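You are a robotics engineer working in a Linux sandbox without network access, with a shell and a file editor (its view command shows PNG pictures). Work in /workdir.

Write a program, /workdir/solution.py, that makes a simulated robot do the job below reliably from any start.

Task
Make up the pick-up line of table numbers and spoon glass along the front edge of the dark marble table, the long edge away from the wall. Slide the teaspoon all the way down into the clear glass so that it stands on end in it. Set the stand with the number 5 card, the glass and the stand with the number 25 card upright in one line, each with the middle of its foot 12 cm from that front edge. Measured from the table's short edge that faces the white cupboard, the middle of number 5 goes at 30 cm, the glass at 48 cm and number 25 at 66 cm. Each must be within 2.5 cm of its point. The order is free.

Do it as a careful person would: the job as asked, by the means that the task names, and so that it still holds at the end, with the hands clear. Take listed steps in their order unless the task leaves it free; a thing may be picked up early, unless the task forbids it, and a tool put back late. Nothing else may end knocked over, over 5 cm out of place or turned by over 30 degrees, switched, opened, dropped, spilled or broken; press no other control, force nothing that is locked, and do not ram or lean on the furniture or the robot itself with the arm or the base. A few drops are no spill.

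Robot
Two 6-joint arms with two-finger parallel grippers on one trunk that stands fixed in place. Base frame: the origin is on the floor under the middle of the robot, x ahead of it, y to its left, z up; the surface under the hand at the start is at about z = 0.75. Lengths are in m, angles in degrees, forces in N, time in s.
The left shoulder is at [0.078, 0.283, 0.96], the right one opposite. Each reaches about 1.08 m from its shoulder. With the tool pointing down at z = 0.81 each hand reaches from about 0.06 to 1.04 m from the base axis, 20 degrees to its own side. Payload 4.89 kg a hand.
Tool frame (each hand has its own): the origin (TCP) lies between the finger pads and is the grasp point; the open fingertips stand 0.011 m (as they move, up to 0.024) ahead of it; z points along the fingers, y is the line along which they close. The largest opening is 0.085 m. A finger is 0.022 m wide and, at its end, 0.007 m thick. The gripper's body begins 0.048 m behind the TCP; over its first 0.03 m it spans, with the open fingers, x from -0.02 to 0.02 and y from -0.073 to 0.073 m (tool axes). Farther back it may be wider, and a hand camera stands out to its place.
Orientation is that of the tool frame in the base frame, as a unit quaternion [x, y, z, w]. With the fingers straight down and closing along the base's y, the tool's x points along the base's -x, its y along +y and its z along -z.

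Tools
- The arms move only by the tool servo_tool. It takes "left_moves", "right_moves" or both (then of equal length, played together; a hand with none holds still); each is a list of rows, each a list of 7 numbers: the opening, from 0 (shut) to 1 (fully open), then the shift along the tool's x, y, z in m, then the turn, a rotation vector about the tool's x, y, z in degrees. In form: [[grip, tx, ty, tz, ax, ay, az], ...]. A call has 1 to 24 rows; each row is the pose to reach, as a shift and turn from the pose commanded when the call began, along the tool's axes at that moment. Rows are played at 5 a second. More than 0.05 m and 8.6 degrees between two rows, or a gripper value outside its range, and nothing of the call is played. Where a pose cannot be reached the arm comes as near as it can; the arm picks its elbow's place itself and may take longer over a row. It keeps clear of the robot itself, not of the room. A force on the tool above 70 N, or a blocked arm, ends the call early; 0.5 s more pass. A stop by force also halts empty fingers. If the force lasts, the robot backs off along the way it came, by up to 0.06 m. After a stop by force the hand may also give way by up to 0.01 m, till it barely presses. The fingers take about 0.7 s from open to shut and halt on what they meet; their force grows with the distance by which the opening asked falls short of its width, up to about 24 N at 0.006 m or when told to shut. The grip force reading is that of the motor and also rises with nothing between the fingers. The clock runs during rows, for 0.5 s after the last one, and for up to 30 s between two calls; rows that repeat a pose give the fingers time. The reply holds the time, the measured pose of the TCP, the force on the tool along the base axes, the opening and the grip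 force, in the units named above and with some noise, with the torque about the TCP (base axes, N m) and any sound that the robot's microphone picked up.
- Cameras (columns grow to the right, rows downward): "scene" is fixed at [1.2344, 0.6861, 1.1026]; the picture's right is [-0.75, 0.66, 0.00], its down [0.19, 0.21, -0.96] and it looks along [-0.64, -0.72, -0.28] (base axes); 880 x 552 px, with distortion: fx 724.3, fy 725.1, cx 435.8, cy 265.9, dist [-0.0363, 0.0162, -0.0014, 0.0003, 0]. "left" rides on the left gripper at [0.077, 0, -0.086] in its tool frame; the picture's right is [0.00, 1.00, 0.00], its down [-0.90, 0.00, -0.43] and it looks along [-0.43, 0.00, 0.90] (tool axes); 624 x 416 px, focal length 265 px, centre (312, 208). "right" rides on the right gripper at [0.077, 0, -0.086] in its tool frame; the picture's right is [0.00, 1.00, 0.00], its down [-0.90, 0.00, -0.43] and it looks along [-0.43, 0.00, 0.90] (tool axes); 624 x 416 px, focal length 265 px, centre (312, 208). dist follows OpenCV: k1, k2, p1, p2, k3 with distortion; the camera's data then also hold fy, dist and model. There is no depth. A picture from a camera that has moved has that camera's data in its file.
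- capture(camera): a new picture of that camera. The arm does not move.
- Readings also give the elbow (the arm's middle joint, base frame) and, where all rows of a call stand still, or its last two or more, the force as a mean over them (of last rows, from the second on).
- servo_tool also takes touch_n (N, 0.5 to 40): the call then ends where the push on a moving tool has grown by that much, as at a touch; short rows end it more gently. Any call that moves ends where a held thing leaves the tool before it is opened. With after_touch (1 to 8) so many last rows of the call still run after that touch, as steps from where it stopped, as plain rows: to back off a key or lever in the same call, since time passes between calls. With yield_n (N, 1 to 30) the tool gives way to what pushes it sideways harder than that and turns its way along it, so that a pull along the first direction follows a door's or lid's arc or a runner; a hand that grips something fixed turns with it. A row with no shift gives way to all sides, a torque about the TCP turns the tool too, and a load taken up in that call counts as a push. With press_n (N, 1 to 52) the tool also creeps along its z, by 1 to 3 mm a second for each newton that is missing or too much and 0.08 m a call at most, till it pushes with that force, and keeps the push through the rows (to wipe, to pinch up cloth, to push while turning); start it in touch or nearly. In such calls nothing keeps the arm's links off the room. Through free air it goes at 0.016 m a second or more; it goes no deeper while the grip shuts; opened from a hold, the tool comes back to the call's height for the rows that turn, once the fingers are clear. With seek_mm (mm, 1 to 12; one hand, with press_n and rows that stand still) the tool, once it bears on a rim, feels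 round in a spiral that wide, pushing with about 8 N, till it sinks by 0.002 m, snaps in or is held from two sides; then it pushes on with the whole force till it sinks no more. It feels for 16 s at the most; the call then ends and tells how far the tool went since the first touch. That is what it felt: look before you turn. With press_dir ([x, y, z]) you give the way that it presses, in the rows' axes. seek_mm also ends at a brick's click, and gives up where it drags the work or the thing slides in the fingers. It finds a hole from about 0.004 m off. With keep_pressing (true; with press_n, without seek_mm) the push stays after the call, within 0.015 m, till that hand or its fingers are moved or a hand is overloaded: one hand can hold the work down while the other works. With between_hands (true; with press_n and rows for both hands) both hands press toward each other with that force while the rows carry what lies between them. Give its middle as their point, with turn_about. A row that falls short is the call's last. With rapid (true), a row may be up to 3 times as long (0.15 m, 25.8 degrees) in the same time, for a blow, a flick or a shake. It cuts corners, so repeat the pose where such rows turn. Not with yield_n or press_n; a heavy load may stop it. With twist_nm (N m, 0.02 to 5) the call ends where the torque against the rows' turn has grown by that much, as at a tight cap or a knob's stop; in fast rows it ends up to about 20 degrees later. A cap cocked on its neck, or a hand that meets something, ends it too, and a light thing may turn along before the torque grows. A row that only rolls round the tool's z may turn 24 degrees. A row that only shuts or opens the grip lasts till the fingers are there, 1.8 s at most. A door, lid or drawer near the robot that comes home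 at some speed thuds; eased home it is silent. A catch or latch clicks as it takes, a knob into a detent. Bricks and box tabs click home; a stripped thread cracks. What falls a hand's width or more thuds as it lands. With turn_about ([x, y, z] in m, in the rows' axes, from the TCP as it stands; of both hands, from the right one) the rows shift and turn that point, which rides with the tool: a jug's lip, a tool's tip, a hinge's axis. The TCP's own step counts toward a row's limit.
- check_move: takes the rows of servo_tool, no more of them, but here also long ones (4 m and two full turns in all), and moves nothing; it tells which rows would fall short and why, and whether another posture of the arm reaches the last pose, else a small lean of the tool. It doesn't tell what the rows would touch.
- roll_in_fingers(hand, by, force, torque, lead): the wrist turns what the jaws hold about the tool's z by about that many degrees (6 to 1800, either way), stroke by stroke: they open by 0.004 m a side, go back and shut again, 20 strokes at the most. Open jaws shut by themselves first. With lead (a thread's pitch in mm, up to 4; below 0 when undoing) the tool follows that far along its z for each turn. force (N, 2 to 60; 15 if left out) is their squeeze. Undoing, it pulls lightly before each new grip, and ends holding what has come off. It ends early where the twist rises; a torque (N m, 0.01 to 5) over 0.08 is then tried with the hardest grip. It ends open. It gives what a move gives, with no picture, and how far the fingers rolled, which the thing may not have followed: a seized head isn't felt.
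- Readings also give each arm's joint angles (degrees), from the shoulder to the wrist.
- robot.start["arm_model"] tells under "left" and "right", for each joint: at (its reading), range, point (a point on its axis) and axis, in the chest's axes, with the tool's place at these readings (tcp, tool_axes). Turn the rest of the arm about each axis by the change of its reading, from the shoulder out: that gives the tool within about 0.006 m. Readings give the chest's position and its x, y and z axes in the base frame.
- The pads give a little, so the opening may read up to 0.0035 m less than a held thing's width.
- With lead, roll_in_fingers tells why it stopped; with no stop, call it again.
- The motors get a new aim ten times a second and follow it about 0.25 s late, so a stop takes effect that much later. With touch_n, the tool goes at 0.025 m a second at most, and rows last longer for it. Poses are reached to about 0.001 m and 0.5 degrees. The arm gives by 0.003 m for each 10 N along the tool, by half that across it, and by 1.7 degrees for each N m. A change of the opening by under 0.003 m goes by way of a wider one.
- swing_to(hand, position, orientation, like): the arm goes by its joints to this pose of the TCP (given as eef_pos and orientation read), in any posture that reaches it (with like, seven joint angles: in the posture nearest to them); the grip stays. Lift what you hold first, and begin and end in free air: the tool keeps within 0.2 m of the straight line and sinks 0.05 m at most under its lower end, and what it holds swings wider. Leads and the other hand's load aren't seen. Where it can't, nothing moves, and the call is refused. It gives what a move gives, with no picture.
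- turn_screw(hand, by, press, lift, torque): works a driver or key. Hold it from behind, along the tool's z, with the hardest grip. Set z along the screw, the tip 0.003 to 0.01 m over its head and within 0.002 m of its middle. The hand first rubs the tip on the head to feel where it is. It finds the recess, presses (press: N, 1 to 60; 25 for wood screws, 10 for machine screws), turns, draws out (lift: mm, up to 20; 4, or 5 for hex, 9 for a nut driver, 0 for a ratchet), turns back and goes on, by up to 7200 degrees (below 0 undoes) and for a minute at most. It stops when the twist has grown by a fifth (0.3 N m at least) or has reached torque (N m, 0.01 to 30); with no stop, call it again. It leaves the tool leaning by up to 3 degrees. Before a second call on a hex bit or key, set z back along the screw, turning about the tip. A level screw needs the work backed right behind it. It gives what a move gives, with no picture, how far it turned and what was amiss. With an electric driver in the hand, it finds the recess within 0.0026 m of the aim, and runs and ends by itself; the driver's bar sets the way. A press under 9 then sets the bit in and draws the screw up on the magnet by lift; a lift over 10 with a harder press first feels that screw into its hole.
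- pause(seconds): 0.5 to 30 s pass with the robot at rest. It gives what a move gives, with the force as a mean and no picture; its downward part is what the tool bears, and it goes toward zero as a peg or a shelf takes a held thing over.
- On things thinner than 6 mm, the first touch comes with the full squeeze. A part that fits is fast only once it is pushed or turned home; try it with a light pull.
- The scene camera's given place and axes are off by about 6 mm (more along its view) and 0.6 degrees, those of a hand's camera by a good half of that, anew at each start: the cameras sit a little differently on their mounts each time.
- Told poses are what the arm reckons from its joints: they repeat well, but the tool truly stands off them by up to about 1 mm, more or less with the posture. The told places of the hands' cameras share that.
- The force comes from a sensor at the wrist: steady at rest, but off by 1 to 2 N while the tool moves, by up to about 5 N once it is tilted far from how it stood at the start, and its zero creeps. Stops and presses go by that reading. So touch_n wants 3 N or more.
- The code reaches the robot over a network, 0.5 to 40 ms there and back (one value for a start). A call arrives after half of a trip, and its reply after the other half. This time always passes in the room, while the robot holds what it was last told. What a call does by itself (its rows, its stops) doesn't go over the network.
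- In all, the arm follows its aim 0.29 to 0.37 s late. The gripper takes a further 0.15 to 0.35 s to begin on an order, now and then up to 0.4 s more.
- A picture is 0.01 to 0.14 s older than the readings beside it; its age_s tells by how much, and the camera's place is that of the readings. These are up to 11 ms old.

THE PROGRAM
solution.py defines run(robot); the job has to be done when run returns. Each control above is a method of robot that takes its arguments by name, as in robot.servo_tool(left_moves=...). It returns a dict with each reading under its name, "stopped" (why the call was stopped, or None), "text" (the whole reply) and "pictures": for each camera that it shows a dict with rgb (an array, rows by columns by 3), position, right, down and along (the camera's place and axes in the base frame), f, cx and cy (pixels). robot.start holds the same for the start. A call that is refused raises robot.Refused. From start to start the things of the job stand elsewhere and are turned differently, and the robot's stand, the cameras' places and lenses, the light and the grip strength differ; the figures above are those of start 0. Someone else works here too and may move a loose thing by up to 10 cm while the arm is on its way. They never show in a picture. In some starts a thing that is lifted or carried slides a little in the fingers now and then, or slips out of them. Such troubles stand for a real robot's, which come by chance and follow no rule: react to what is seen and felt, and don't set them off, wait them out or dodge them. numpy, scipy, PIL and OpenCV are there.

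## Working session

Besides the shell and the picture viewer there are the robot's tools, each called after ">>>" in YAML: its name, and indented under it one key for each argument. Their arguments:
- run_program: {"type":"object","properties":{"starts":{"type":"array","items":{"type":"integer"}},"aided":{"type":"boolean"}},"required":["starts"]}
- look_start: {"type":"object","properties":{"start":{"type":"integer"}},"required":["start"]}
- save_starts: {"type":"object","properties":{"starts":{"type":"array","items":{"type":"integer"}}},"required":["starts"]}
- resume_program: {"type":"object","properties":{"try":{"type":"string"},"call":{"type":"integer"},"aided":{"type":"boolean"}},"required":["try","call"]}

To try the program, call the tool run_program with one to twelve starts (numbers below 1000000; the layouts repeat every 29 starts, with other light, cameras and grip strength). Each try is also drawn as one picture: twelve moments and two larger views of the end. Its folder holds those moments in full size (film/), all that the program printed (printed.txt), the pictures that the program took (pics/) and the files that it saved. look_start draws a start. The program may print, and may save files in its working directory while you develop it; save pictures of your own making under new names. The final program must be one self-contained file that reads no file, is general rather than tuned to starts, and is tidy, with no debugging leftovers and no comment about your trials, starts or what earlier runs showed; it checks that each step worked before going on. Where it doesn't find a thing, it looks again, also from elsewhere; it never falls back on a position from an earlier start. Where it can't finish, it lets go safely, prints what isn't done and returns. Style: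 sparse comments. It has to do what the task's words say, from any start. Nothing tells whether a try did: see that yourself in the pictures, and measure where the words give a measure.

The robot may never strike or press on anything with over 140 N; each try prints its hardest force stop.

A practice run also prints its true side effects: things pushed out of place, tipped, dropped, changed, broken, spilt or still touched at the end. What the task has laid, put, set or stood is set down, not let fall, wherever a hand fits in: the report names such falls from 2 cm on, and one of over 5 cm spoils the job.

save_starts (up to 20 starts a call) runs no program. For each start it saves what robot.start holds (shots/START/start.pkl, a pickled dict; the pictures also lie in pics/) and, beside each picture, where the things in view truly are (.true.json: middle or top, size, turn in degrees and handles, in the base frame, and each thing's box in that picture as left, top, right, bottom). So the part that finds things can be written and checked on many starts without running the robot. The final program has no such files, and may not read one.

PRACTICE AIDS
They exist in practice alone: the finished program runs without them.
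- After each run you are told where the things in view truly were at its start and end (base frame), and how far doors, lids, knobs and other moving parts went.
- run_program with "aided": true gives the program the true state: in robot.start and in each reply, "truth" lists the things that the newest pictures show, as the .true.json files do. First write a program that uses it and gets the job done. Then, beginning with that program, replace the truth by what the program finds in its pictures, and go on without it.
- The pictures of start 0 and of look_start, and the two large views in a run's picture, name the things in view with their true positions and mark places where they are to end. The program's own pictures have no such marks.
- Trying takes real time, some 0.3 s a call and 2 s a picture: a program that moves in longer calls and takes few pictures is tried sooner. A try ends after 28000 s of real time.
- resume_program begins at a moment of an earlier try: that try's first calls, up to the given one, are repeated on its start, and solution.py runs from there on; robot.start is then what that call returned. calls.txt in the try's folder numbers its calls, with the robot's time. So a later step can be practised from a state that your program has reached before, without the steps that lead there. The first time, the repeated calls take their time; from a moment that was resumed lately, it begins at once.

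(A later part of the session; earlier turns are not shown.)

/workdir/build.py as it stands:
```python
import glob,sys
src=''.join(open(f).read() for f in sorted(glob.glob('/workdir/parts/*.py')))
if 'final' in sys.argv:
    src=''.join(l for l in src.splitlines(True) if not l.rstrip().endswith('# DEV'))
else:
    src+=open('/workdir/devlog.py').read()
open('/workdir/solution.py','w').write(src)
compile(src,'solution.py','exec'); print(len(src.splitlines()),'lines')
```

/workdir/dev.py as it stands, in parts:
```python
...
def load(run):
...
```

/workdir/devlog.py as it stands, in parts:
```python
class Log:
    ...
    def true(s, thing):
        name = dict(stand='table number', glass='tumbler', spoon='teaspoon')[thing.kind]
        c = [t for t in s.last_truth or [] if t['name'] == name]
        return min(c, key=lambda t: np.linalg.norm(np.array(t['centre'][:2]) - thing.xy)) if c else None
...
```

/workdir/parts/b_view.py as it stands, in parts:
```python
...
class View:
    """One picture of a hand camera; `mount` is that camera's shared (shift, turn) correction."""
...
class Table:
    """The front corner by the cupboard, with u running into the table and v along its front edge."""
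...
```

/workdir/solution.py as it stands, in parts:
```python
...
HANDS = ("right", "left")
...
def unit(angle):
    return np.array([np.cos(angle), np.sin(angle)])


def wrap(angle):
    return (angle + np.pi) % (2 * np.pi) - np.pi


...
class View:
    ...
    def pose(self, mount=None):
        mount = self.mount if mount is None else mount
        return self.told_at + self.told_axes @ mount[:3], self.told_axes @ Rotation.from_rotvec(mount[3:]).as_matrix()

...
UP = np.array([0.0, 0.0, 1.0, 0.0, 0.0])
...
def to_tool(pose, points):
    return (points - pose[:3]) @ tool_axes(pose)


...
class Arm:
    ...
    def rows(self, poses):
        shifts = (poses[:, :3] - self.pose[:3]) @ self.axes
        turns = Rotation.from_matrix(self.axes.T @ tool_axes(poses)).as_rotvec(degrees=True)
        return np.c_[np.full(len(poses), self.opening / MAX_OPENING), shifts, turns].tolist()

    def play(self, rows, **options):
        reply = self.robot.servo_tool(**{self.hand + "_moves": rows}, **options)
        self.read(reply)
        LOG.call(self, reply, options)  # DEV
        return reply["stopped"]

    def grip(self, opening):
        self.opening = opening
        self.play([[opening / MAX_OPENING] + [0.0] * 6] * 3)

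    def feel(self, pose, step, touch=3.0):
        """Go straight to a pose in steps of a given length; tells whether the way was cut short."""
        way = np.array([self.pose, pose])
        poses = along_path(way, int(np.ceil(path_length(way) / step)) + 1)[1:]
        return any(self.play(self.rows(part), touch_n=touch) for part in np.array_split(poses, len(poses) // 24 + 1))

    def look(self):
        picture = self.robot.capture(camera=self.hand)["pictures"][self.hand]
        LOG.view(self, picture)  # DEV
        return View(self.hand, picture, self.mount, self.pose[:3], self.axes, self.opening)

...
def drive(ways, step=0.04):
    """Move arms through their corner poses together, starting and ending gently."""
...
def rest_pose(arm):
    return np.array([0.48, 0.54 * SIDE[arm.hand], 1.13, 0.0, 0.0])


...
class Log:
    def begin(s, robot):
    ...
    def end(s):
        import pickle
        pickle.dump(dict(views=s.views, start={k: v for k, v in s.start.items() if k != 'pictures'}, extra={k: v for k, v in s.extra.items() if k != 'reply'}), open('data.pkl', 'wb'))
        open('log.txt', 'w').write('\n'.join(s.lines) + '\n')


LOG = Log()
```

```bash
cd /workdir; cut -c1-230 runs/006_start1/log.txt | sed -n '1,200p' | grep -v '^ view' | tail -n +14
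```

```text
  t18.8 l 0.8158 0.1840 1.0703 y50.2 t-0.1 w0.0850 g0.0 F[0.7, 0.1, -0.2] M[0.0, 0.1, 0.01]   
card [np.float64(0.28330774937260744)]
card []
  t37.3 r 0.4798 -0.5386 1.1305 y-0.2 t-0.1 w0.0850 g0.1 F[-0.5, -0.1, 0.6] M[0.0, -0.08, 0.0]   
  t42.2 l 0.7222 -0.0992 0.9999 y-70.1 t31.9 w0.0850 g0.0 F[0.1, -0.1, -0.1] M[0.01, 0.02, 0.01]   
card [np.float64(-0.569698129123568)]
table [ 0.5498017  -0.48066039] -0.04951272619516824 {'glass': ([0.854, 0.225], 0), 'spoon': ([0.606, 0.237], 230), '5': ([0.777, -0.25], 20), '25': ([0.756, 0.453], 174)}
PLAN glass [0.854 0.225] -> [ 0.67  -0.001] cost 0.29 left tilt 0 yaw 0 -> [0. 0.] real 46
  t46.5 l 0.8539 0.2249 0.9987 y0.0 t-0.5 w0.0850 g0.1 F[0.3, -0.3, -0.5] M[0.04, 0.04, 0.01]   
 found glass 0.015  [0.53 off 1.5 err [ 0.1 -1.6]]
  t48.4 l 0.8554 0.2247 0.8995 y0.0 t0.0 w0.0850 g0.0 F[0.3, -0.1, -0.1] M[0.02, 0.04, 0.01]   
 found glass 0.015  [0.67 off 0.7 err [ 0.6 -1.1]]
  t50.0 l 0.8552 0.2248 0.8685 y0.0 t0.0 w0.0850 g0.1 F[0.3, 0.1, 0.0] M[-0.02, 0.04, 0.02]   
 found glass 0.015  [0.65 off 0.6 err [ 1.1 -1.5]]
  t51.5 l 0.8568 0.2245 0.8675 y0.0 t0.0 w0.0850 g0.0 F[-0.1, 0.1, -0.2] M[-0.02, -0.01, 0.02]   
  t55.2 l 0.8562 0.2243 0.8236 y0.0 t0.0 w0.0850 g0.0 F[-0.1, -0.2, 0.0] M[0.03, 0.0, 0.01] {'touch_n': 3.0}  
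  t57.0 l 0.8560 0.2245 0.8240 y0.0 t0.1 w0.0792 g44.0 F[0.2, 0.5, 2.1] M[-0.02, 0.05, 0.02]   
  t58.9 l 0.8561 0.2245 0.8537 y0.0 t0.1 w0.0792 g43.9 F[0.1, 0.1, -3.5] M[-0.01, 0.02, 0.0]   
  t63.0 l 0.6700 -0.0006 0.8541 y0.0 t0.0 w0.0792 g43.4 F[0.0, 0.3, -3.0] M[-0.04, 0.01, 0.01]   
  t67.1 l 0.6703 -0.0008 0.8239 y0.0 t0.0 w0.0792 g44.0 F[0.2, -0.1, -2.0] M[-0.01, 0.05, 0.01] {'touch_n': 3.0} stopped in row 18 (left hand): the force on the tool changed by as much as was asked; the commanded pose now lies on 
  t68.8 l 0.6703 -0.0007 0.8239 y0.0 t0.0 w0.0850 g0.0 F[0.2, 0.2, 0.0] M[-0.02, 0.02, 0.02]   
  t71.2 l 0.6700 -0.0006 0.8996 y0.0 t0.0 w0.0850 g0.0 F[-0.1, 0.5, -0.8] M[-0.08, -0.01, 0.0]   
 found glass 0.015  [0.65 off 1.1 err [ 0.5 -0.6]]
  t75.8 l 0.4802 0.5388 1.1320 y0.0 t0.1 w0.0850 g0.1 F[0.1, -0.4, -1.0] M[0.06, 0.02, 0.01]   
PLAN spoon [0.606 0.237] -> None cost 0.74 left tilt -7 yaw 50 -> [10. 71.] real 70
  t79.9 l 0.6271 0.2624 0.9994 y49.6 t-6.8 w0.0850 g0.1 F[-0.1, 0.3, -0.3] M[-0.05, 0.0, 0.01]   
 found spoon 0.015  [0.48 off 0.3 err [ 0.1 -0.5] -0.3deg]
  t82.1 l 0.6270 0.2615 0.8898 y49.6 t-7.0 w0.0850 g0.0 F[0.0, 0.1, 0.1] M[0.0, 0.01, 0.02]   
 found spoon 0.015  [0.63 off 0.6 err [0.4 0. ] -0.3deg]
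  t84.1 l 0.6281 0.2626 0.8201 y49.6 t-7.0 w0.0850 g0.0 F[-0.2, 0.1, 0.0] M[-0.01, -0.02, 0.02]   
 found spoon 0.015  [0.61 off 0.1 err [ 0.3 -0.1] -0.3deg]
  t86.6 l 0.6275 0.2620 0.8201 y49.9 t-7.1 w0.0300 g0.0 F[0.1, -0.2, 0.0] M[0.04, 0.03, 0.01]   
  t88.5 l 0.6278 0.2626 0.7827 y49.9 t-7.0 w0.0300 g0.0 F[0.0, -0.1, -0.4] M[0.01, -0.01, 0.01]   
  t91.1 l 0.6275 0.2617 0.7755 y49.5 t-7.0 w0.0300 g0.1 F[0.1, -0.1, 0.3] M[0.01, 0.03, 0.01] {'touch_n': 3.0} stopped in row 11 (left hand): the force on the tool changed by as much as was asked; the commanded pose now lies on th
  t92.1 l 0.6274 0.2617 0.7775 y49.5 t-7.0 w0.0300 g0.0 F[0.2, 0.0, -0.1] M[0.0, 0.04, 0.01]   
  t94.0 l 0.6274 0.2616 0.7775 y49.6 t-7.0 w0.0086 g43.8 F[0.3, 0.3, 0.0] M[-0.08, 0.05, 0.02]   
  t96.1 l 0.6279 0.2612 0.8078 y49.5 t-6.9 w0.0086 g43.8 F[0.0, -0.2, -0.9] M[0.03, 0.0, 0.0]   
  t99.8 l 0.6514 0.1424 0.9086 y32.4 t33.0 w0.0082 g43.9 F[0.3, 0.5, -0.7] M[-0.06, 0.0, -0.01]   
  t103.7 l 0.6679 -0.0015 0.9862 y9.9 t70.6 w0.0000 g35.1 F[0.4, 1.1, -0.5] M[-0.09, -0.04, -0.11]  stopped in row 15 (left hand): the held thing left the tool; the commanded pose is now the measured one |, 0.0, 0.0], [0.0, 1.0, 0
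stopped in row 15 (left hand): the held thing left the tool; the commanded pose is now the measured one
PLAN spoon [0.606 0.237] -> None cost 0.74 left tilt -7 yaw 50 -> [10. 71.] real 94
  t108.1 l 0.6278 0.2619 1.0002 y49.8 t-7.0 w0.0000 g35.1 F[0.1, -0.3, -0.3] M[0.02, 0.01, 0.01]   
 found spoon 0.015  [0.10 off 4.6 err [-164.   259.4] -86.0deg]
 found spoon 0.14  [0.22 off 101.7 err [-189.5  355.1] 34.7deg] [0.20 off 51.4 err [-211.   261.4] -142.4deg]
PLAN spoon [0.606 0.237] -> None cost 0.74 left tilt -7 yaw 50 -> [10. 71.] real 99
  t111.4 l 0.6270 0.2624 0.9999 y49.8 t-7.0 w0.0000 g35.2 F[-0.2, -0.3, -0.2] M[0.05, -0.03, 0.01]   
 found spoon 0.015  [0.10 off 10.4 err [-152.9  265.8] -12.3deg]
 found spoon 0.14  [0.23 off 101.5 err [-189.2  355. ] 34.3deg] [0.21 off 51.6 err [-211.2  261.7] -142.4deg]
PLAN spoon [0.606 0.237] -> None cost 0.74 left tilt -7 yaw 50 -> [10. 71.] real 103
  t114.1 l 0.6276 0.2617 1.0000 y49.6 t-6.9 w0.0000 g34.8 F[0.1, 0.4, -0.5] M[-0.06, 0.02, 0.01]   
 found spoon 0.015  [0.10 off 7.2 err [-165.2  262.5] -86.7deg]
 found spoon 0.14  [0.22 off 101.9 err [-189.2  355.4] 34.3deg] [0.20 off 51.4 err [-210.9  262.7] -142.3deg]
PLAN spoon [0.606 0.237] -> None cost 0.74 left tilt -7 yaw 50 -> [10. 71.] real 106
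  t117.0 l 0.6286 0.2624 1.0001 y49.6 t-7.0 w0.0000 g35.0 F[-0.4, 0.0, -0.1] M[0.0, -0.06, 0.01]   
 found spoon 0.015  [0.11 off 6.8 err [-162.8  263.9] -84.7deg]
 found spoon 0.14  [0.23 off 101.4 err [-189.4  354.9] 34.7deg] [0.20 off 51.8 err [-211.4  260.9] -142.7deg]
PLAN spoon [0.606 0.237] -> None cost 0.74 left tilt -7 yaw 50 -> [10. 71.] real 110
  t119.8 l 0.6277 0.2617 0.9992 y49.6 t-7.0 w0.0000 g35.0 F[0.2, 0.0, -0.1] M[0.0, 0.03, 0.0]   
 found spoon 0.015  [0.10 off 7.2 err [-164.7  263.1] -86.3deg]
 found spoon 0.14  [0.20 off 52.0 err [-211.6  261.6] -142.4deg] [0.20 off 76.4 err [-210.9  201.2] 60.3deg]
PLAN spoon [0.606 0.237] -> None cost 0.74 left tilt -7 yaw 50 -> [10. 71.] real 114
  t123.0 l 0.6273 0.2625 1.0001 y49.6 t-7.0 w0.0000 g35.1 F[0.3, 0.2, -0.3] M[-0.02, 0.04, 0.01]   
 found spoon 0.015  [0.11 off 6.3 err [-164.   262.5] -86.0deg]
 found spoon 0.14  [0.23 off 101.4 err [-189.3  354.9] 34.4deg] [0.21 off 51.8 err [-211.4  261.4] -142.4deg]
  t128.3 l 0.6703 -0.0016 1.0200 y-39.8 t-5.0 w0.0000 g35.3 F[-0.1, 0.1, -0.4] M[-0.02, 0.01, 0.0]   
  t131.8 l 0.6695 -0.0009 1.0203 y40.0 t-5.0 w0.0000 g35.3 F[0.3, 0.1, -0.1] M[-0.02, 0.06, 0.01]   
  t136.3 l 0.4804 0.5393 1.1312 y-0.0 t0.1 w0.0000 g34.9 F[0.1, -0.2, -0.4] M[0.04, 0.01, 0.0]   
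```

View /workdir/runs/006_start1/film.png

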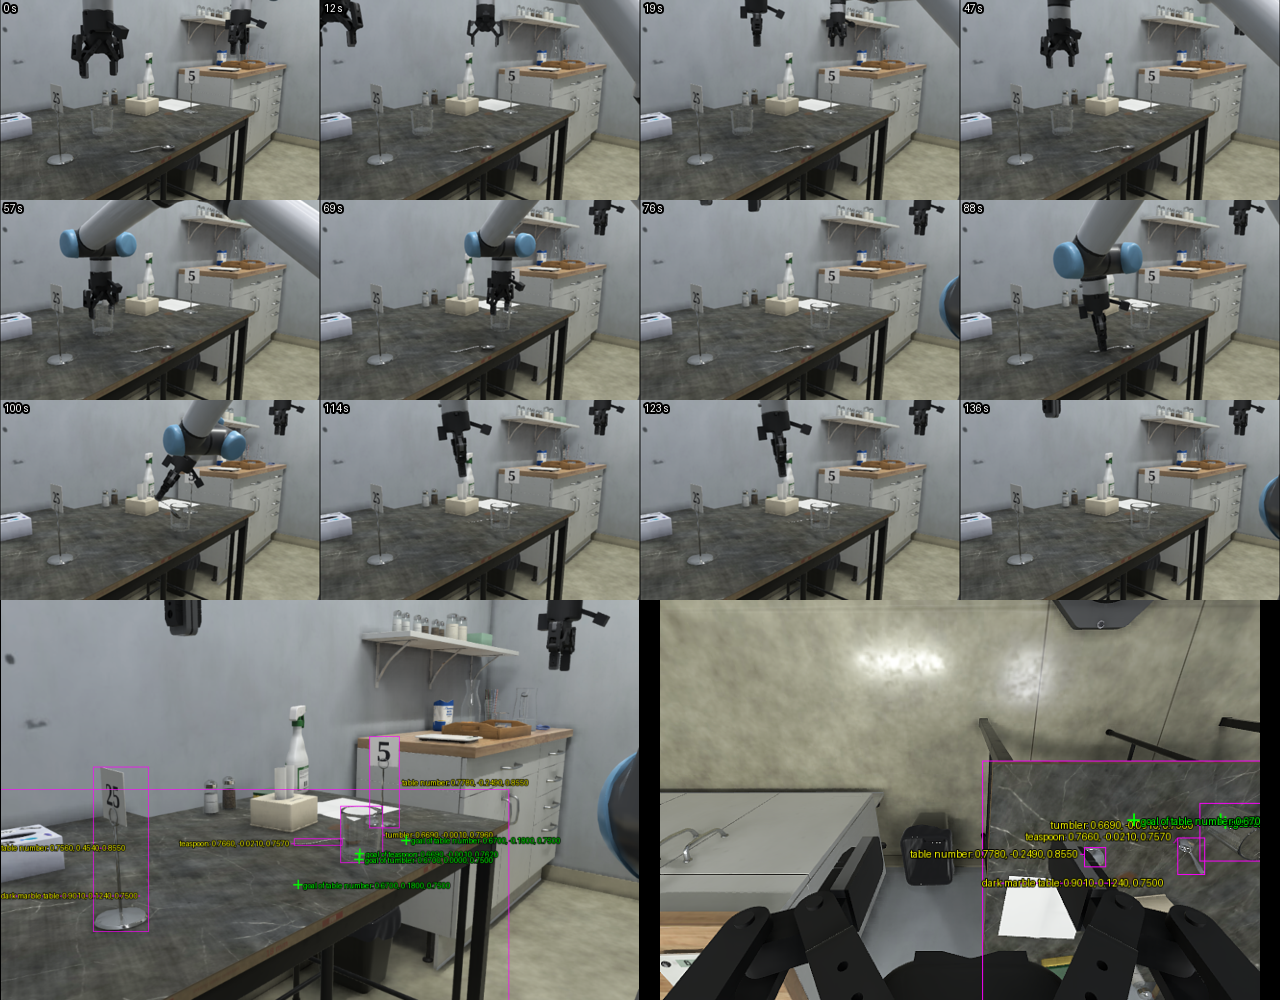

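```bash
cd /workdir; cat >> dev.py <<'E'
def loadrun(run):
    d=pickle.load(open(f'/workdir/runs/{run}/data.pkl','rb'))
    for v in d['views']: v['rgb']=cv2.imdecode(v['rgb'],1)
    d['mounts']=d['extra']['mounts']; d['table']=Table(*d['extra']['table'])
    d['V']=[View(v['hand'],v,d['mounts'][v['hand']],np.array(v['tcp']),Rotation.from_quat(v['quat']).as_matrix(),v['opening']) for v in d['views']]
    return d
def sheet(ims,cols,name='m1.png',scale=1):
    ims=[cv2.resize(np.ascontiguousarray(i),None,fx=scale,fy=scale,interpolation=cv2.INTER_CUBIC) if scale!=1 else i for i in ims]
    while len(ims)%cols: ims.append(np.zeros_like(ims[0]))
    cv2.imwrite('/workdir/'+name,np.vstack([np.hstack(ims[i:i+cols]) for i in range(0,len(ims),cols)])[...,::-1])
E
cat > show.py <<'E'
from dev import *
d=loadrun(sys.argv[1]); ids=list(map(int,sys.argv[2:]))
ims=[]
for i in ids:
    im=d['views'][i]['rgb'].copy(); cv2.putText(im,str(i),(5,20),0,0.7,(255,255,0),2); ims.append(im)
    print(i,[(t['name'][:8],t.get('centre'),t.get('yaw'),t.get('tilt')) for t in d['views'][i]['truth'] or [] if t['name'] in('teaspoon','tumbler')])
sheet(ims,2 if len(ids)<5 else 3,scale=1 if len(ids)<5 else 0.75)
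E
grep -n -A1 '^ view' runs/006_start1/log.txt | cut -c1-60 | sed -n '25,70p' | paste -s | cut -c1-1500; python show.py 006_start1 15 16 21 22
```

```text
31: view 12 left	32-card [np.float64(-0.569698129123568)]	--	36: view 13 left	37- found glass 0.015  [0.53 off 1.5 err [ 0.1 -1.6]]	--	39: view 14 left	40- found glass 0.015  [0.67 off 0.7 err [ 0.6 -1.1]]	--	42: view 15 left	43- found glass 0.015  [0.65 off 0.6 err [ 1.1 -1.5]]	--	48: view 16 left	49-  t63.0 l 0.6700 -0.0006 0.8541 y0.0 t0.0 w0.0792 g43.4 F	50: view 17 left	51-  t67.1 l 0.6703 -0.0008 0.8239 y0.0 t0.0 w0.0792 g44.0 F	--	54: view 18 left	55- found glass 0.015  [0.65 off 1.1 err [ 0.5 -0.6]]	--	59: view 19 left	60- found spoon 0.015  [0.48 off 0.3 err [ 0.1 -0.5] -0.3deg	--	62: view 20 left	63- found spoon 0.015  [0.63 off 0.6 err [0.4 0. ] -0.3deg]	--	65: view 21 left	66- found spoon 0.015  [0.61 off 0.1 err [ 0.3 -0.1] -0.3deg	--	73: view 22 left	74-  t99.8 l 0.6514 0.1424 0.9086 y32.4 t33.0 w0.0082 g43.9 	--	79: view 23 left	80- found spoon 0.015  [0.10 off 4.6 err [-164.   259.4] -86	--	84: view 24 left	85- found spoon 0.015  [0.10 off 10.4 err [-152.9  265.8] -1	--	89: view 25 left	90- found spoon 0.015  [0.10 off 7.2 err [-165.2  262.5] -86	--	94: view 26 left	95- found spoon 0.015  [0.11 off 6.8 err [-162.8  263.9] -84	--	99: view 27 left	100- found spoon 0.015  [0.10 off 7.2 err [-164.7  263.1] -8
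15 [('teaspoon', [0.606, 0.237, 0.757], -130.0, 0), ('tumbler', [0.855, 0.226, 0.796], 170.0, 0)]
16 [('teaspoon', [0.606, 0.237, 0.757], -130.0, 0), ('tumbler', [0.855, 0.225, 0.825], 170.0, 0)]
21 [('teaspoon', [0.606, 0.237, 0.757], -130.0, 0), ('tumbler', [0.669, -0.001, 0.796], 170.0, 0)]
22 [('teaspoon', [0.606, 0.237, 0.787], -132.0, 2), ('tumbler', [0.669, -0.001, 0.796], 170.0, 0)]
```

View /workdir/m1.png

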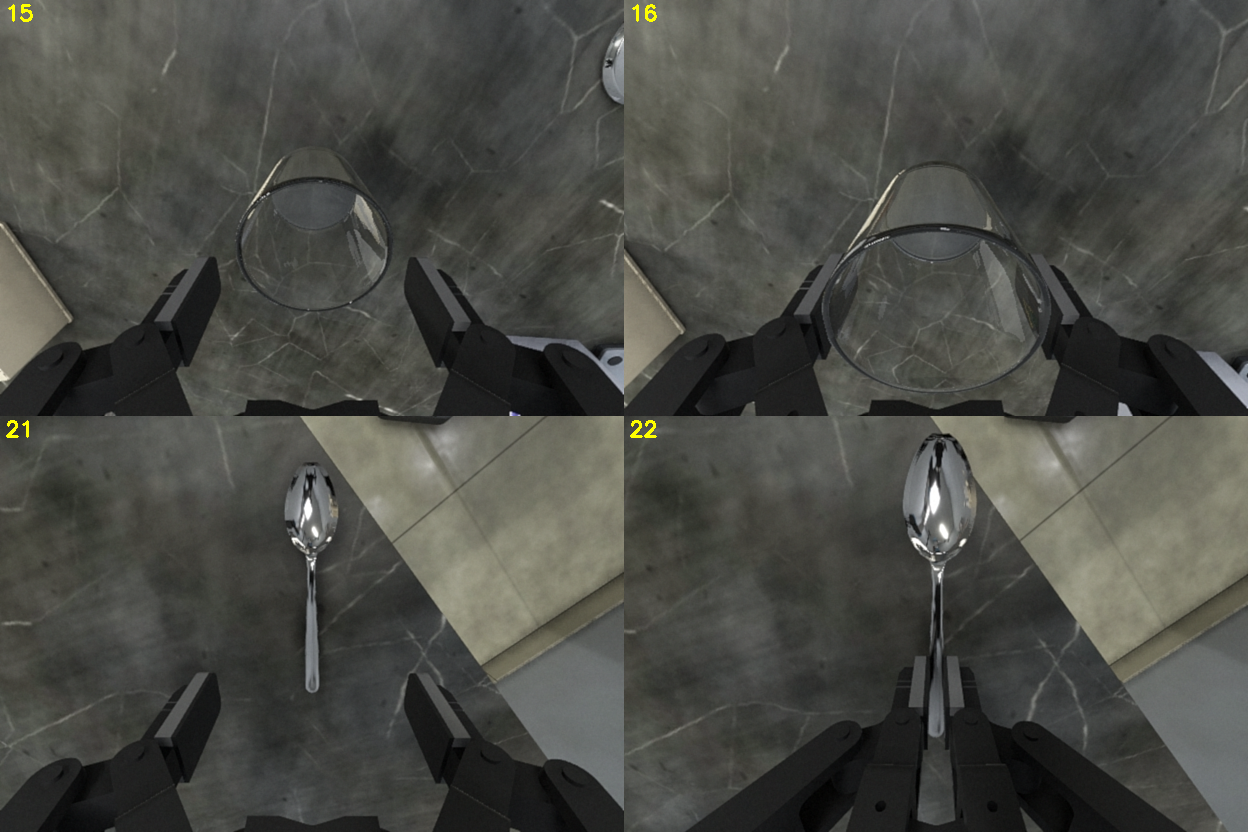

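```bash
cd /workdir; cat > exp1.py <<'E'


def run(robot):
    LOG.begin(robot)
    arms = [Arm(robot, h) for h in HANDS]
    arm = arms[1]
    def spoon():
        arm.look()
        c = [t for t in LOG.last_truth if t['name'] == 'teaspoon']
        return c[0] if c else None
    def report(tag):
        t = spoon()
        if t is None: print(tag, 'unseen'); return
        print(tag, 'w', arm.width, 'inhand', np.round(1e3 * to_tool(arm.pose, np.array(t['centre'])), 0), 'yaw', t['yaw'], 'tilt', t['tilt'], 'tool tilt', round(np.degrees(arm.pose[4])))
    t = [t for t in robot.start['truth'] if t['name'] == 'teaspoon']
    t = t[0] if t else spoon()
    try:
        drive({arms[0]: rest_pose(arms[0])})
        for s, back, tilt in ((0.033, 0.002, -7), (0.033, 0.0008, -7), (0.022, 0.0008, -7)):
            turn = np.radians(t['yaw']); xy = np.array(t['centre'][:2]) - s * unit(turn)
            g = np.r_[xy, 0.775, wrap(turn + np.pi), np.radians(tilt)]
            arm.opening = 0.03
            drive({arm: [g + 0.24 * UP, g + 0.008 * UP]})
            arm.feel(g - 0.006 * UP, 0.001)
            z = arm.pose[2]
            arm.play(arm.rows(arm.pose[None] + back * UP) * 2)
            arm.grip(0.0)
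            print('touch', z, 'at', arm.pose[2], 'F', arm.force)
            g = arm.pose
            report('shut')
            drive({arm: g + 0.03 * UP}, 0.012); report('lift')
            try:
                for dz, dt in ((0.07, 25), (0.11, 50), (0.13, 78), (0.13, 78.1), (0.2, 78), (0.05, 0)):
                    drive({arm: g + dz * UP + [0, 0, 0, 0, np.radians(dt)]}, 0.025); report(f' tilt{dt}')
                drive({arm: g + 0.003 * UP}, 0.012)
            except Hitch as h:
                print(h)
            arm.grip(0.03)
            drive({arm: g + 0.24 * UP})
            t = spoon()
    finally:
        LOG.end()
E
python build.py; cat exp1.py >> solution.py
```

```text
1338 lines
```

>>> run_program:
  starts: [1,23]
  aided: true

```text
start 1: the program ran to its end; ended at 102 s after 70 calls; force stops 0; side effects: none; picture: runs/007_start1/film.png
truly, at the start (base frame, m): teaspoon middle [0.606, 0.237, 0.757], turned -130.0 degrees; glass top [0.855, 0.226, 0.762], turned 170.0 degrees; tumbler middle [0.855, 0.226, 0.796], turned 170.0 degrees; dark marble table top [0.901, 0.124, 0.75], turned -90.0 degrees; table number middle [0.756, 0.454, 0.855], turned 173.0 degrees; table number middle [0.778, -0.249, 0.855], turned 20.0 degrees
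truly, at the end (base frame, m): teaspoon middle [0.604, 0.238, 0.757], turned -126.0 degrees; glass top [0.855, 0.226, 0.762], turned 170.0 degrees; tumbler middle [0.855, 0.226, 0.796], turned 170.0 degrees; dark marble table top [0.901, 0.124, 0.75], turned -90.0 degrees; table number middle [0.756, 0.454, 0.855], turned 173.0 degrees; table number middle [0.778, -0.249, 0.855], turned 20.0 degrees
touch 0.7755 at 0.7808 F [0.4 0.2 1.1]
shut w 0.0 inhand [30.  2. 28.] yaw -126.0 tilt 1 tool tilt -7
lift w 0.0 inhand [27.  1. 57.] yaw -126.0 tilt 0 tool tilt -7
 tilt25 w 0.0 inhand [62.  2. 79.] yaw -126.0 tilt 0 tool tilt 18
 tilt50 w 0.0 inhand [115.   1.  74.] yaw -126.0 tilt 0 tool tilt 43
 tilt78 w 0.0 inhand [156.   2.  19.] yaw -126.0 tilt 0 tool tilt 71
 tilt78.1 w 0.0 inhand [157.   2.  18.] yaw -126.0 tilt 0 tool tilt 72
 tilt78 w 0.0 inhand [222.   2.  40.] yaw -126.0 tilt 0 tool tilt 71
 tilt0 w 0.0 inhand [25.  1. 78.] yaw -126.0 tilt 0 tool tilt -7
touch 0.7753 at 0.7763 F [ 0.  -0.2 -0.1]
shut w 0.0086 inhand [31.  0. 23.] yaw -126.0 tilt 1 tool tilt -7
lift w 0.0086 inhand [31.  1. 23.] yaw -126.0 tilt 1 tool tilt -7
 tilt25 w 0.0086 inhand [32.  1. 23.] yaw -127.0 tilt 25 tool tilt 18
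 tilt50 w 0.0086 inhand [32.  1. 22.] yaw -127.0 tilt 50 tool tilt 43
 tilt78 w 0.0086 inhand [31.  1. 23.] yaw -130.0 tilt 78 tool tilt 71
 tilt78.1 w 0.0086 inhand [31.  1. 23.] yaw -127.0 tilt 78 tool tilt 71
 tilt78 w 0.0086 inhand [32.  0. 23.] yaw -130.0 tilt 78 tool tilt 71
 tilt0 w 0.0086 inhand [32.  1. 23.] yaw -127.0 tilt 2 tool tilt -7
touch 0.7755 at 0.7764 F [ 0.3  0.  -0.6]
shut w 0.0074 inhand [20.  0. 22.] yaw -126.0 tilt 0 tool tilt -7
lift w 0.0074 inhand [20. -0. 22.] yaw -126.0 tilt 0 tool tilt -7
 tilt25 w 0.0074 inhand [21.  1. 22.] yaw -126.0 tilt 25 tool tilt 18
 tilt50 w 0.0074 inhand [21.  0. 22.] yaw -127.0 tilt 50 tool tilt 43
 tilt78 w 0.0074 inhand [20.  0. 21.] yaw -127.0 tilt 78 tool tilt 72
 tilt78.1 w 0.0074 inhand [21.  1. 21.] yaw -127.0 tilt 78 tool tilt 71
 tilt78 w 0.0074 inhand [21.  0. 21.] yaw -130.0 tilt 78 tool tilt 71
 tilt0 w 0.0074 inhand [20.  1. 21.] yaw -126.0 tilt 1 tool tilt -7

start 23: the program crashed; ended at 61 s after 39 calls; force stops 0; side effects: none; picture: runs/007_start23/film.png
truly, at the start (base frame, m): teaspoon middle [0.636, 0.269, 0.757], turned -155.0 degrees; glass top [0.895, 0.268, 0.762], turned -58.0 degrees; tumbler middle [0.895, 0.268, 0.796], turned -58.0 degrees; dark marble table top [0.901, 0.124, 0.75], turned -90.0 degrees; table number middle [0.618, 0.507, 0.855], turned -59.0 degrees; table number middle [0.783, -0.315, 0.855], turned 106.0 degrees
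truly, at the end (base frame, m): teaspoon middle [0.79, 0.33, 0.757], turned -169.0 degrees; glass top [0.895, 0.268, 0.762], turned -58.0 degrees; tumbler middle [0.895, 0.268, 0.796], turned -58.0 degrees; dark marble table top [0.901, 0.124, 0.75], turned -90.0 degrees; table number middle [0.618, 0.507, 0.855], turned -59.0 degrees; table number middle [0.783, -0.315, 0.855], turned 106.0 degrees; napkin box middle [1.086, 0.457, 0.78], turned -95.0 degrees; napkin box base middle [1.093, 0.6, 0.757], turned -88.0 degrees; full napkin box middle [0.95, -0.09, 0.785], turned -82.0 degrees; standing paper napkin middle [0.949, -0.09, 0.84], its own corners [[0.948, -0.058, 0.79], [0.953, -0.122, 0.79], [0.955, -0.132, 0.888], [0.942, -0.049, 0.888]], 8% lying open; boxed napkin stack middle [0.95, -0.09, 0.772]
touch 0.7747 at 0.7763 F [-0.5 -0.1  0.2]
shut w 0.0086 inhand [30. -0. 23.] yaw -155.0 tilt 0 tool tilt -7
lift w 0.0086 inhand [30. -0. 24.] yaw -155.0 tilt 0 tool tilt -7
 tilt25 w 0.0086 inhand [30. -0. 23.] yaw -155.0 tilt 25 tool tilt 18
 tilt50 w 0.0086 inhand [30. -0. 23.] yaw -156.0 tilt 50 tool tilt 43
 tilt78 w 0.0086 inhand [30. -1. 23.] yaw -153.0 tilt 78 tool tilt 71
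 tilt78.1 w 0.0086 inhand [30. -1. 23.] yaw -156.0 tilt 78 tool tilt 71
 tilt78 w 0.0 inhand [171.  -0. 172.] yaw -156.0 tilt 1 tool tilt 71
the move was stopped: stopped in row 2 (left hand): the held thing left the tool; the commanded pose is now the measured one
touch 0.7748 at 0.7757 F [-0.6 -0.7  0.1]
shut w 0.0086 inhand [30.  0. 23.] yaw -158.0 tilt 13 tool tilt -7
lift w 0.0086 inhand [30. -0. 22.] yaw -158.0 tilt 13 tool tilt -7
the move was stopped: stopped in row 9 (left hand): the held thing left the tool; the commanded pose is now the measured one
touch 0.7747 at 0.7759 F [-1.   0.2  0.1]
shut w 0.0074 inhand [19. -0. 21.] yaw -169.0 tilt 1 tool tilt -7
Traceback (most recent call last):
  File "solution.py", line 1369, in run
    drive({arm: g + 0.03 * UP}, 0.012); report('lift')
    ~~~~~^^^^^^^^^^^^^^^^^^^^^^^^^^^^^
  File "solution.py", line 779, in drive
    raise Hitch("the move was stopped: " + str(reply["stopped"]))
<run_path>.Hitch: the move was stopped: stopped in row 6 (left hand): the held thing left the tool; the commanded pose is now the measured one
```

```bash
cd /workdir; cut -c1-330 runs/007_start23/log.txt | grep -v '^ view'; grep -m3 'commanded' runs/007_start1/log.txt | cut -c100-500; sed -i "s/d\['mounts'\]=d\['extra'\]\['mounts'\]; d\['table'\]=Table(\*d\['extra'\]\['table'\])/d['mounts']=d['extra'].get('mounts',{h:np.zeros(6) for h in HANDS}); d['table']=Table(*d['extra'].get('table',((0.55,-0.478),0)))/" dev.py; python show.py 007_start23 0 5 8 9 10 11
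```

```text
  t3.5 r 0.4800 -0.5400 1.1297 y-0.1 t0.0 w0.0850 g0.0 F[-0.6, 0.3, -0.4] M[-0.04, -0.06, -0.02]   
  t6.8 l 0.6654 0.2834 0.7825 y25.1 t-7.2 w0.0300 g0.0 F[-0.6, 0.1, 0.3] M[0.0, -0.1, 0.02]   
  t9.6 l 0.6660 0.2825 0.7747 y25.1 t-7.2 w0.0300 g0.1 F[-0.3, -0.2, 0.5] M[0.03, -0.02, 0.01] {'touch_n': 3.0} stopped in row 12 (left hand): the force on the tool changed by as much as was asked; the commanded pose now lies on the row's line, as far along as the tool got |row 12 (left hand): the force on the tool changed by as
  t10.7 l 0.6654 0.2830 0.7763 y25.1 t-7.2 w0.0300 g0.1 F[-0.2, -0.3, 0.0] M[0.05, -0.05, -0.03]   
  t12.6 l 0.6654 0.2830 0.7763 y25.1 t-7.2 w0.0086 g32.5 F[-0.5, -0.1, 0.2] M[0.03, -0.08, -0.03]   
  t14.5 l 0.6657 0.2832 0.8067 y25.1 t-7.2 w0.0086 g32.9 F[-0.2, -0.4, -0.8] M[0.04, -0.04, -0.01]   
  t17.0 l 0.6649 0.2832 0.8464 y24.9 t18.2 w0.0086 g32.5 F[-0.1, 0.2, -0.7] M[0.01, -0.07, -0.02]   
  t19.5 l 0.6657 0.2827 0.8861 y25.0 t42.7 w0.0086 g33.0 F[-1.5, 0.1, -0.7] M[0.03, -0.23, -0.1]   
  t22.1 l 0.6651 0.2834 0.9060 y25.1 t70.8 w0.0086 g32.9 F[-2.3, 0.4, -0.7] M[-0.02, -0.22, -0.19]   
  t23.6 l 0.6656 0.2825 0.9061 y25.1 t71.1 w0.0086 g32.7 F[-2.1, 0.9, -1.0] M[0.0, -0.28, -0.24]   
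  t25.5 l 0.6655 0.2831 0.9762 y25.1 t70.7 w0.0000 g25.9 F[-2.4, 0.3, -0.5] M[0.01, -0.24, -0.18]   
  t26.4 l 0.6657 0.2832 0.9751 y25.1 t70.6 w0.0000 g25.7 F[-2.6, 0.4, 0.0] M[-0.02, -0.22, -0.2]  stopped in row 2 (left hand): the held thing left the tool; the commanded pose is now the measured one |0002], [-0.0001, 1.0, 0.0], [0.0002, 0.0, 1.0]]
stopped in row 2 (left hand): the held thing left the tool; the commanded pose is now the measured one
  t28.3 l 0.6655 0.2834 0.9759 y25.1 t70.7 w0.0300 g0.0 F[-2.5, 0.1, -0.5] M[0.02, -0.26, -0.15]   
  t31.8 l 0.6659 0.2827 1.0163 y25.2 t-7.4 w0.0300 g0.1 F[-0.6, 0.1, 0.0] M[-0.01, -0.07, 0.0]   
  t35.1 l 0.7929 0.3383 0.7827 y24.1 t-6.9 w0.0300 g0.1 F[-0.5, 0.0, 0.0] M[0.0, -0.09, 0.0]   
  t37.9 l 0.7932 0.3382 0.7748 y24.1 t-6.9 w0.0300 g0.1 F[-0.4, 0.1, 0.7] M[0.0, -0.11, 0.01] {'touch_n': 3.0} stopped in row 11 (left hand): the force on the tool changed by as much as was asked; the commanded pose now lies on the row's line, as far along as the tool got |row 11 (left hand): the force on the tool changed by as 
  t38.9 l 0.7924 0.3389 0.7757 y24.1 t-6.9 w0.0300 g0.1 F[-0.6, -0.1, -0.4] M[0.01, -0.09, 0.0]   
  t40.8 l 0.7931 0.3379 0.7757 y23.6 t-6.9 w0.0086 g32.7 F[-0.6, -0.7, 0.1] M[0.08, -0.08, -0.01]   
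  t42.7 l 0.7936 0.3391 0.8055 y23.6 t-6.8 w0.0086 g32.6 F[-0.3, -0.2, -0.7] M[0.06, -0.08, -0.02]   
  t45.3 l 0.7926 0.3379 0.8460 y23.6 t17.7 w0.0000 g26.6 F[-0.4, -0.1, 0.0] M[0.04, -0.09, 0.0]  stopped in row 9 (left hand): the held thing left the tool; the commanded pose is now the measured one |0, 0.0, 0.0], [0.0, 1.0, 0.0], [0.0, 0.0, 1.0]]
stopped in row 9 (left hand): the held thing left the tool; the commanded pose is now the measured one
  t47.2 l 0.7926 0.3379 0.8460 y23.6 t17.6 w0.0300 g0.1 F[-0.8, -0.1, 0.0] M[0.03, -0.13, -0.01]   
  t49.6 l 0.7936 0.3375 1.0155 y23.6 t-6.8 w0.0300 g0.1 F[-0.2, -0.3, -0.5] M[0.04, -0.03, -0.01]   
  t52.6 l 0.8073 0.3350 0.7833 y11.0 t-7.1 w0.0300 g0.0 F[-0.3, -0.1, 0.3] M[0.01, -0.05, -0.01]   
  t55.4 l 0.8082 0.3347 0.7747 y11.0 t-7.1 w0.0300 g0.0 F[-0.5, -0.3, 1.0] M[0.04, -0.1, 0.01] {'touch_n': 3.0} stopped in row 11 (left hand): the force on the tool changed by as much as was asked; the commanded pose now lies on the row's line, as far along as the tool got |row 11 (left hand): the force on the tool changed by as
  t56.4 l 0.8084 0.3345 0.7759 y11.0 t-7.1 w0.0300 g0.0 F[-0.7, 0.1, 0.0] M[-0.01, -0.11, 0.0]   
  t58.3 l 0.8084 0.3345 0.7759 y11.0 t-7.1 w0.0074 g32.6 F[-1.0, 0.2, 0.1] M[-0.02, -0.15, 0.01]   
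  t60.6 l 0.8080 0.3346 0.8054 y11.0 t-7.1 w0.0000 g26.5 F[-0.2, -0.3, -0.4] M[0.05, -0.05, 0.0]  stopped in row 6 (left hand): the held thing left the tool; the commanded pose is now the measured one |0, 0.0, 0.0], [0.0, 1.0, 0.0], [0.0, 0.0, 1.0]]
stopped in row 6 (left hand): the held thing left the tool; the commanded pose is now the measured one
ch_n': 3.0} stopped in row 11 (left hand): the force on the tool changed by as much as was asked; the commanded pose now lies on the row's line, as far along as the tool got |row 11 (left hand): the force on the tool changed by as much as was asked; the commanded pose now lies on the row's line, as far along as the tool got
ped in row 2 (left hand): the held thing left the tool; the commanded pose is now the measured one |0, 0.0, 0.0], [0.0, 1.0, 0.0], [0.0, 0.0, 1.0]]
one
0 [('teaspoon', [0.636, 0.269, 0.757], -155.0, 0), ('tumbler', [0.895, 0.268, 0.796], -58.0, 0)]
5 [('teaspoon', [0.677, 0.287, 0.87], -156.0, 78), ('tumbler', [0.895, 0.268, 0.796], -58.0, 0)]
8 [('teaspoon', [0.763, 0.325, 0.757], -158.0, 13), ('tumbler', [0.895, 0.268, 0.796], -58.0, 0)]
9 [('teaspoon', [0.764, 0.326, 0.787], -158.0, 13), ('tumbler', [0.895, 0.268, 0.796], -58.0, 0)]
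10 [('teaspoon', [0.787, 0.33, 0.757], -169.0, 0), ('tumbler', [0.895, 0.268, 0.796], -58.0, 0)]
11 [('teaspoon', [0.787, 0.33, 0.757], -169.0, 1), ('tumbler', [0.895, 0.268, 0.796], -58.0, 0)]
```

View /workdir/m1.png

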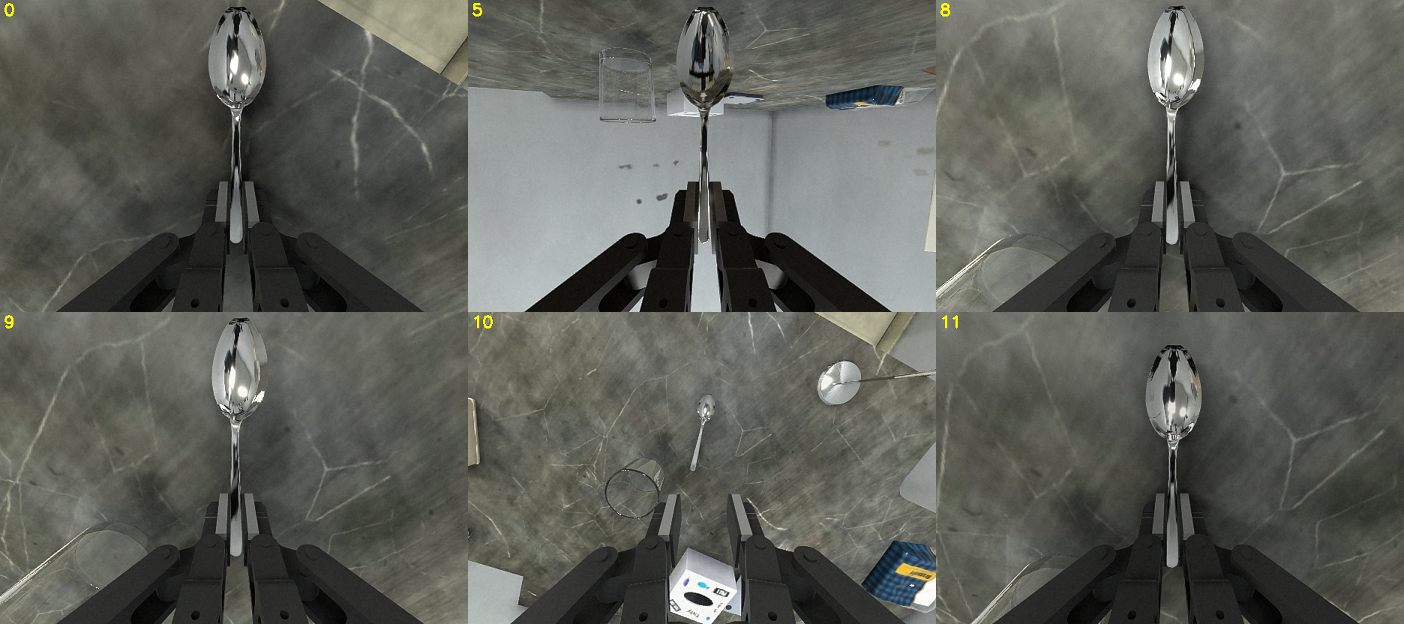

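```bash
cd /workdir; cat > exp1.py <<'E'


def run(robot):
    LOG.begin(robot)
    arms = [Arm(robot, h) for h in HANDS]
    arm = arms[1]
    out = open('res.txt', 'w')
    def spoon():
        arm.look()
        c = [t for t in LOG.last_truth if t['name'] == 'teaspoon']
        return c[0] if c else None
    def report(tag):
        t = spoon()
        if t is None: print(tag, 'unseen', end=' | ', file=out); return
        print(tag, 'w%.1f' % (arm.width * 1e3), np.round(1e3 * to_tool(arm.pose, np.array(t['centre']))).astype(int), 'tl', t['tilt'], end=' | ', file=out)
    t = [t for t in robot.start['truth'] if t['name'] == 'teaspoon']
    t = t[0] if t else spoon()
    home = np.array([0.70, 0.26])
    try:
        drive({arms[0]: rest_pose(arms[0])})
        for name, s, back, tilt, ask in VARIANTS:
            turn = np.radians(t['yaw']); xy = np.array(t['centre'][:2]) + s * unit(turn)
            yaw = wrap(turn + np.pi) if s < 0 else wrap(turn)
            if abs(yaw) > 2.6: print(name, 'skip', file=out); continue
            g = np.r_[xy, 0.775, yaw, np.radians(tilt)]
            wide = 0.03 if s < 0.03 else 0.045
            arm.opening = wide
            try:
                drive({arm: [np.r_[arm.pose[:2], 1.0, arm.pose[3:]], g + 0.24 * UP, g + 0.008 * UP]})
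                arm.feel(g - 0.008 * UP, 0.001)
                z = arm.pose[2]
                arm.grip(wide)
                z2 = arm.pose[2]
                arm.play(arm.rows(np.r_[arm.pose[:2], z + back, arm.pose[3:]][None]) * 2)
                arm.grip(ask)
                print(name, 'touch %.4f %.4f at %.4f Fz %.1f g %.0f' % (z, z2, arm.pose[2], arm.force[2], arm.squeeze), end=' | ', file=out)
                g = arm.pose
                drive({arm: g + 0.03 * UP}, 0.012); report('lift')
                up = g + [0, 0, 0.125, 0, np.radians(78)]
                up[3] = np.clip(up[3], -0.6, 0.6)
                drive({arm: up}, 0.025); report('tilt')
                drive({arm: [up + 0.08 * UP, up + [-0.05, 0, 0.04, 0.3, 0], up, up + 0.08 * UP, up]}, 0.025); report('shake')
                drive({arm: g + 0.05 * UP}, 0.025)
                drive({arm: g + 0.002 * UP}, 0.012)
                print('OK', file=out)
            except Hitch as h:
                print('DROP', str(h)[20:60], file=out)
            out.flush()
            arm.grip(wide)
            drive({arm: np.r_[arm.pose[:2], 1.0, arm.pose[3:]]})
            drive({arm: np.r_[arm.pose[:2], 1.0, 0, 0]})
            t = spoon()
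            if t is None: break
    finally:
        LOG.end()

VARIANTS = [('D', -0.022, 0.0004, 0, 0.0055), ('B', -0.033, 0.0008, -7, 0.0065), ('C', -0.022, 0.0004, 0, 0.0), ('F', -0.008, 0.0006, -5, 0.0), ('A', -0.033, 0.0008, -7, 0.0), ('D', -0.022, 0.0004, 0, 0.0055)]
E
python build.py; cat exp1.py >> solution.py
```

```text
1338 lines
```

>>> run_program:
  starts: [23,1,2,14]
  aided: true

```text
start 23: the program ran to its end; ended at 238 s after 107 calls; force stops 0; side effects: none; picture: runs/008_start23/film.png
truly, at the start (base frame, m): teaspoon middle [0.636, 0.269, 0.757], turned -155.0 degrees; glass top [0.895, 0.268, 0.762], turned -58.0 degrees; tumbler middle [0.895, 0.268, 0.796], turned -58.0 degrees; dark marble table top [0.901, 0.124, 0.75], turned -90.0 degrees; table number middle [0.618, 0.507, 0.855], turned -59.0 degrees; table number middle [0.783, -0.315, 0.855], turned 106.0 degrees
truly, at the end (base frame, m): teaspoon middle [0.646, 0.358, 0.758], turned -59.0 degrees; glass top [0.895, 0.268, 0.762], turned -58.0 degrees; tumbler middle [0.895, 0.268, 0.796], turned -58.0 degrees; dark marble table top [0.901, 0.124, 0.75], turned -90.0 degrees; table number middle [0.618, 0.507, 0.855], turned -59.0 degrees; table number middle [0.783, -0.315, 0.855], turned 106.0 degrees

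start 1: the program ran to its end; ended at 222 s after 103 calls; force stops 0; side effects: none; picture: runs/008_start1/film.png
truly, at the start (base frame, m): teaspoon middle [0.606, 0.237, 0.757], turned -130.0 degrees; glass top [0.855, 0.226, 0.762], turned 170.0 degrees; tumbler middle [0.855, 0.226, 0.796], turned 170.0 degrees; dark marble table top [0.901, 0.124, 0.75], turned -90.0 degrees; table number middle [0.756, 0.454, 0.855], turned 173.0 degrees; table number middle [0.778, -0.249, 0.855], turned 20.0 degrees
truly, at the end (base frame, m): teaspoon middle [0.604, 0.241, 0.757], turned -129.0 degrees; glass top [0.855, 0.226, 0.762], turned 170.0 degrees; tumbler middle [0.855, 0.226, 0.796], turned 170.0 degrees; dark marble table top [0.901, 0.124, 0.75], turned -90.0 degrees; table number middle [0.756, 0.454, 0.855], turned 173.0 degrees; table number middle [0.778, -0.249, 0.855], turned 20.0 degrees

start 2: the program ran to its end; ended at 189 s after 88 calls; force stops 1, the hardest at 101 N; side effects: none; picture: runs/008_start2/film.png
truly, at the start (base frame, m): teaspoon middle [0.658, 0.345, 0.757], turned -116.0 degrees; glass top [0.75, 0.06, 0.762], turned -35.0 degrees; tumbler middle [0.75, 0.06, 0.796], turned -35.0 degrees; dark marble table top [0.951, 0.124, 0.75], turned -90.0 degrees; table number middle [0.773, 0.437, 0.855], turned 25.0 degrees; table number middle [0.701, -0.28, 0.855], turned -71.0 degrees
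truly, at the end (base frame, m): teaspoon middle [0.733, 0.44, 0.757], turned -112.0 degrees; glass top [0.75, 0.06, 0.762], turned -35.0 degrees; tumbler middle [0.75, 0.06, 0.796], turned -35.0 degrees; dark marble table top [0.951, 0.124, 0.75], turned -90.0 degrees; table number middle [0.77, 0.393, 0.855], turned 40.0 degrees; table number middle [0.701, -0.28, 0.855], turned -71.0 degrees; napkin box middle [1.136, 0.457, 0.78], turned -95.0 degrees

start 14: the program ran to its end; ended at 193 s after 93 calls; force stops 0; side effects: none; picture: runs/008_start14/film.png
truly, at the start (base frame, m): teaspoon middle [0.692, 0.077, 0.757], turned -119.0 degrees; glass top [0.931, 0.259, 0.762], turned 163.0 degrees; tumbler middle [0.931, 0.259, 0.796], turned 163.0 degrees; dark marble table top [0.951, 0.074, 0.75], turned -90.0 degrees; table number middle [0.746, 0.52, 0.855], turned -55.0 degrees; table number middle [0.748, -0.309, 0.855], turned -98.0 degrees; standing paper napkin middle [0.999, -0.14, 0.84], its own corners [[0.998, -0.108, 0.79], [1.003, -0.172, 0.79], [1.005, -0.182, 0.888], [0.992, -0.099, 0.888]], 8% lying open; full napkin box middle [1.0, -0.14, 0.785], turned -82.0 degrees; full napkin box base middle [1.0, -0.14, 0.757], turned -82.0 degrees
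truly, at the end (base frame, m): teaspoon middle [0.812, 0.26, 0.757], turned -131.0 degrees; glass top [0.933, 0.259, 0.762], turned 163.0 degrees; tumbler middle [0.933, 0.259, 0.796], turned 163.0 degrees; dark marble table top [0.951, 0.074, 0.75], turned -90.0 degrees; table number middle [0.746, 0.52, 0.855], turned -55.0 degrees; table number middle [0.748, -0.309, 0.855], turned -98.0 degrees; napkin box middle [1.136, 0.407, 0.78], turned -95.0 degrees
```

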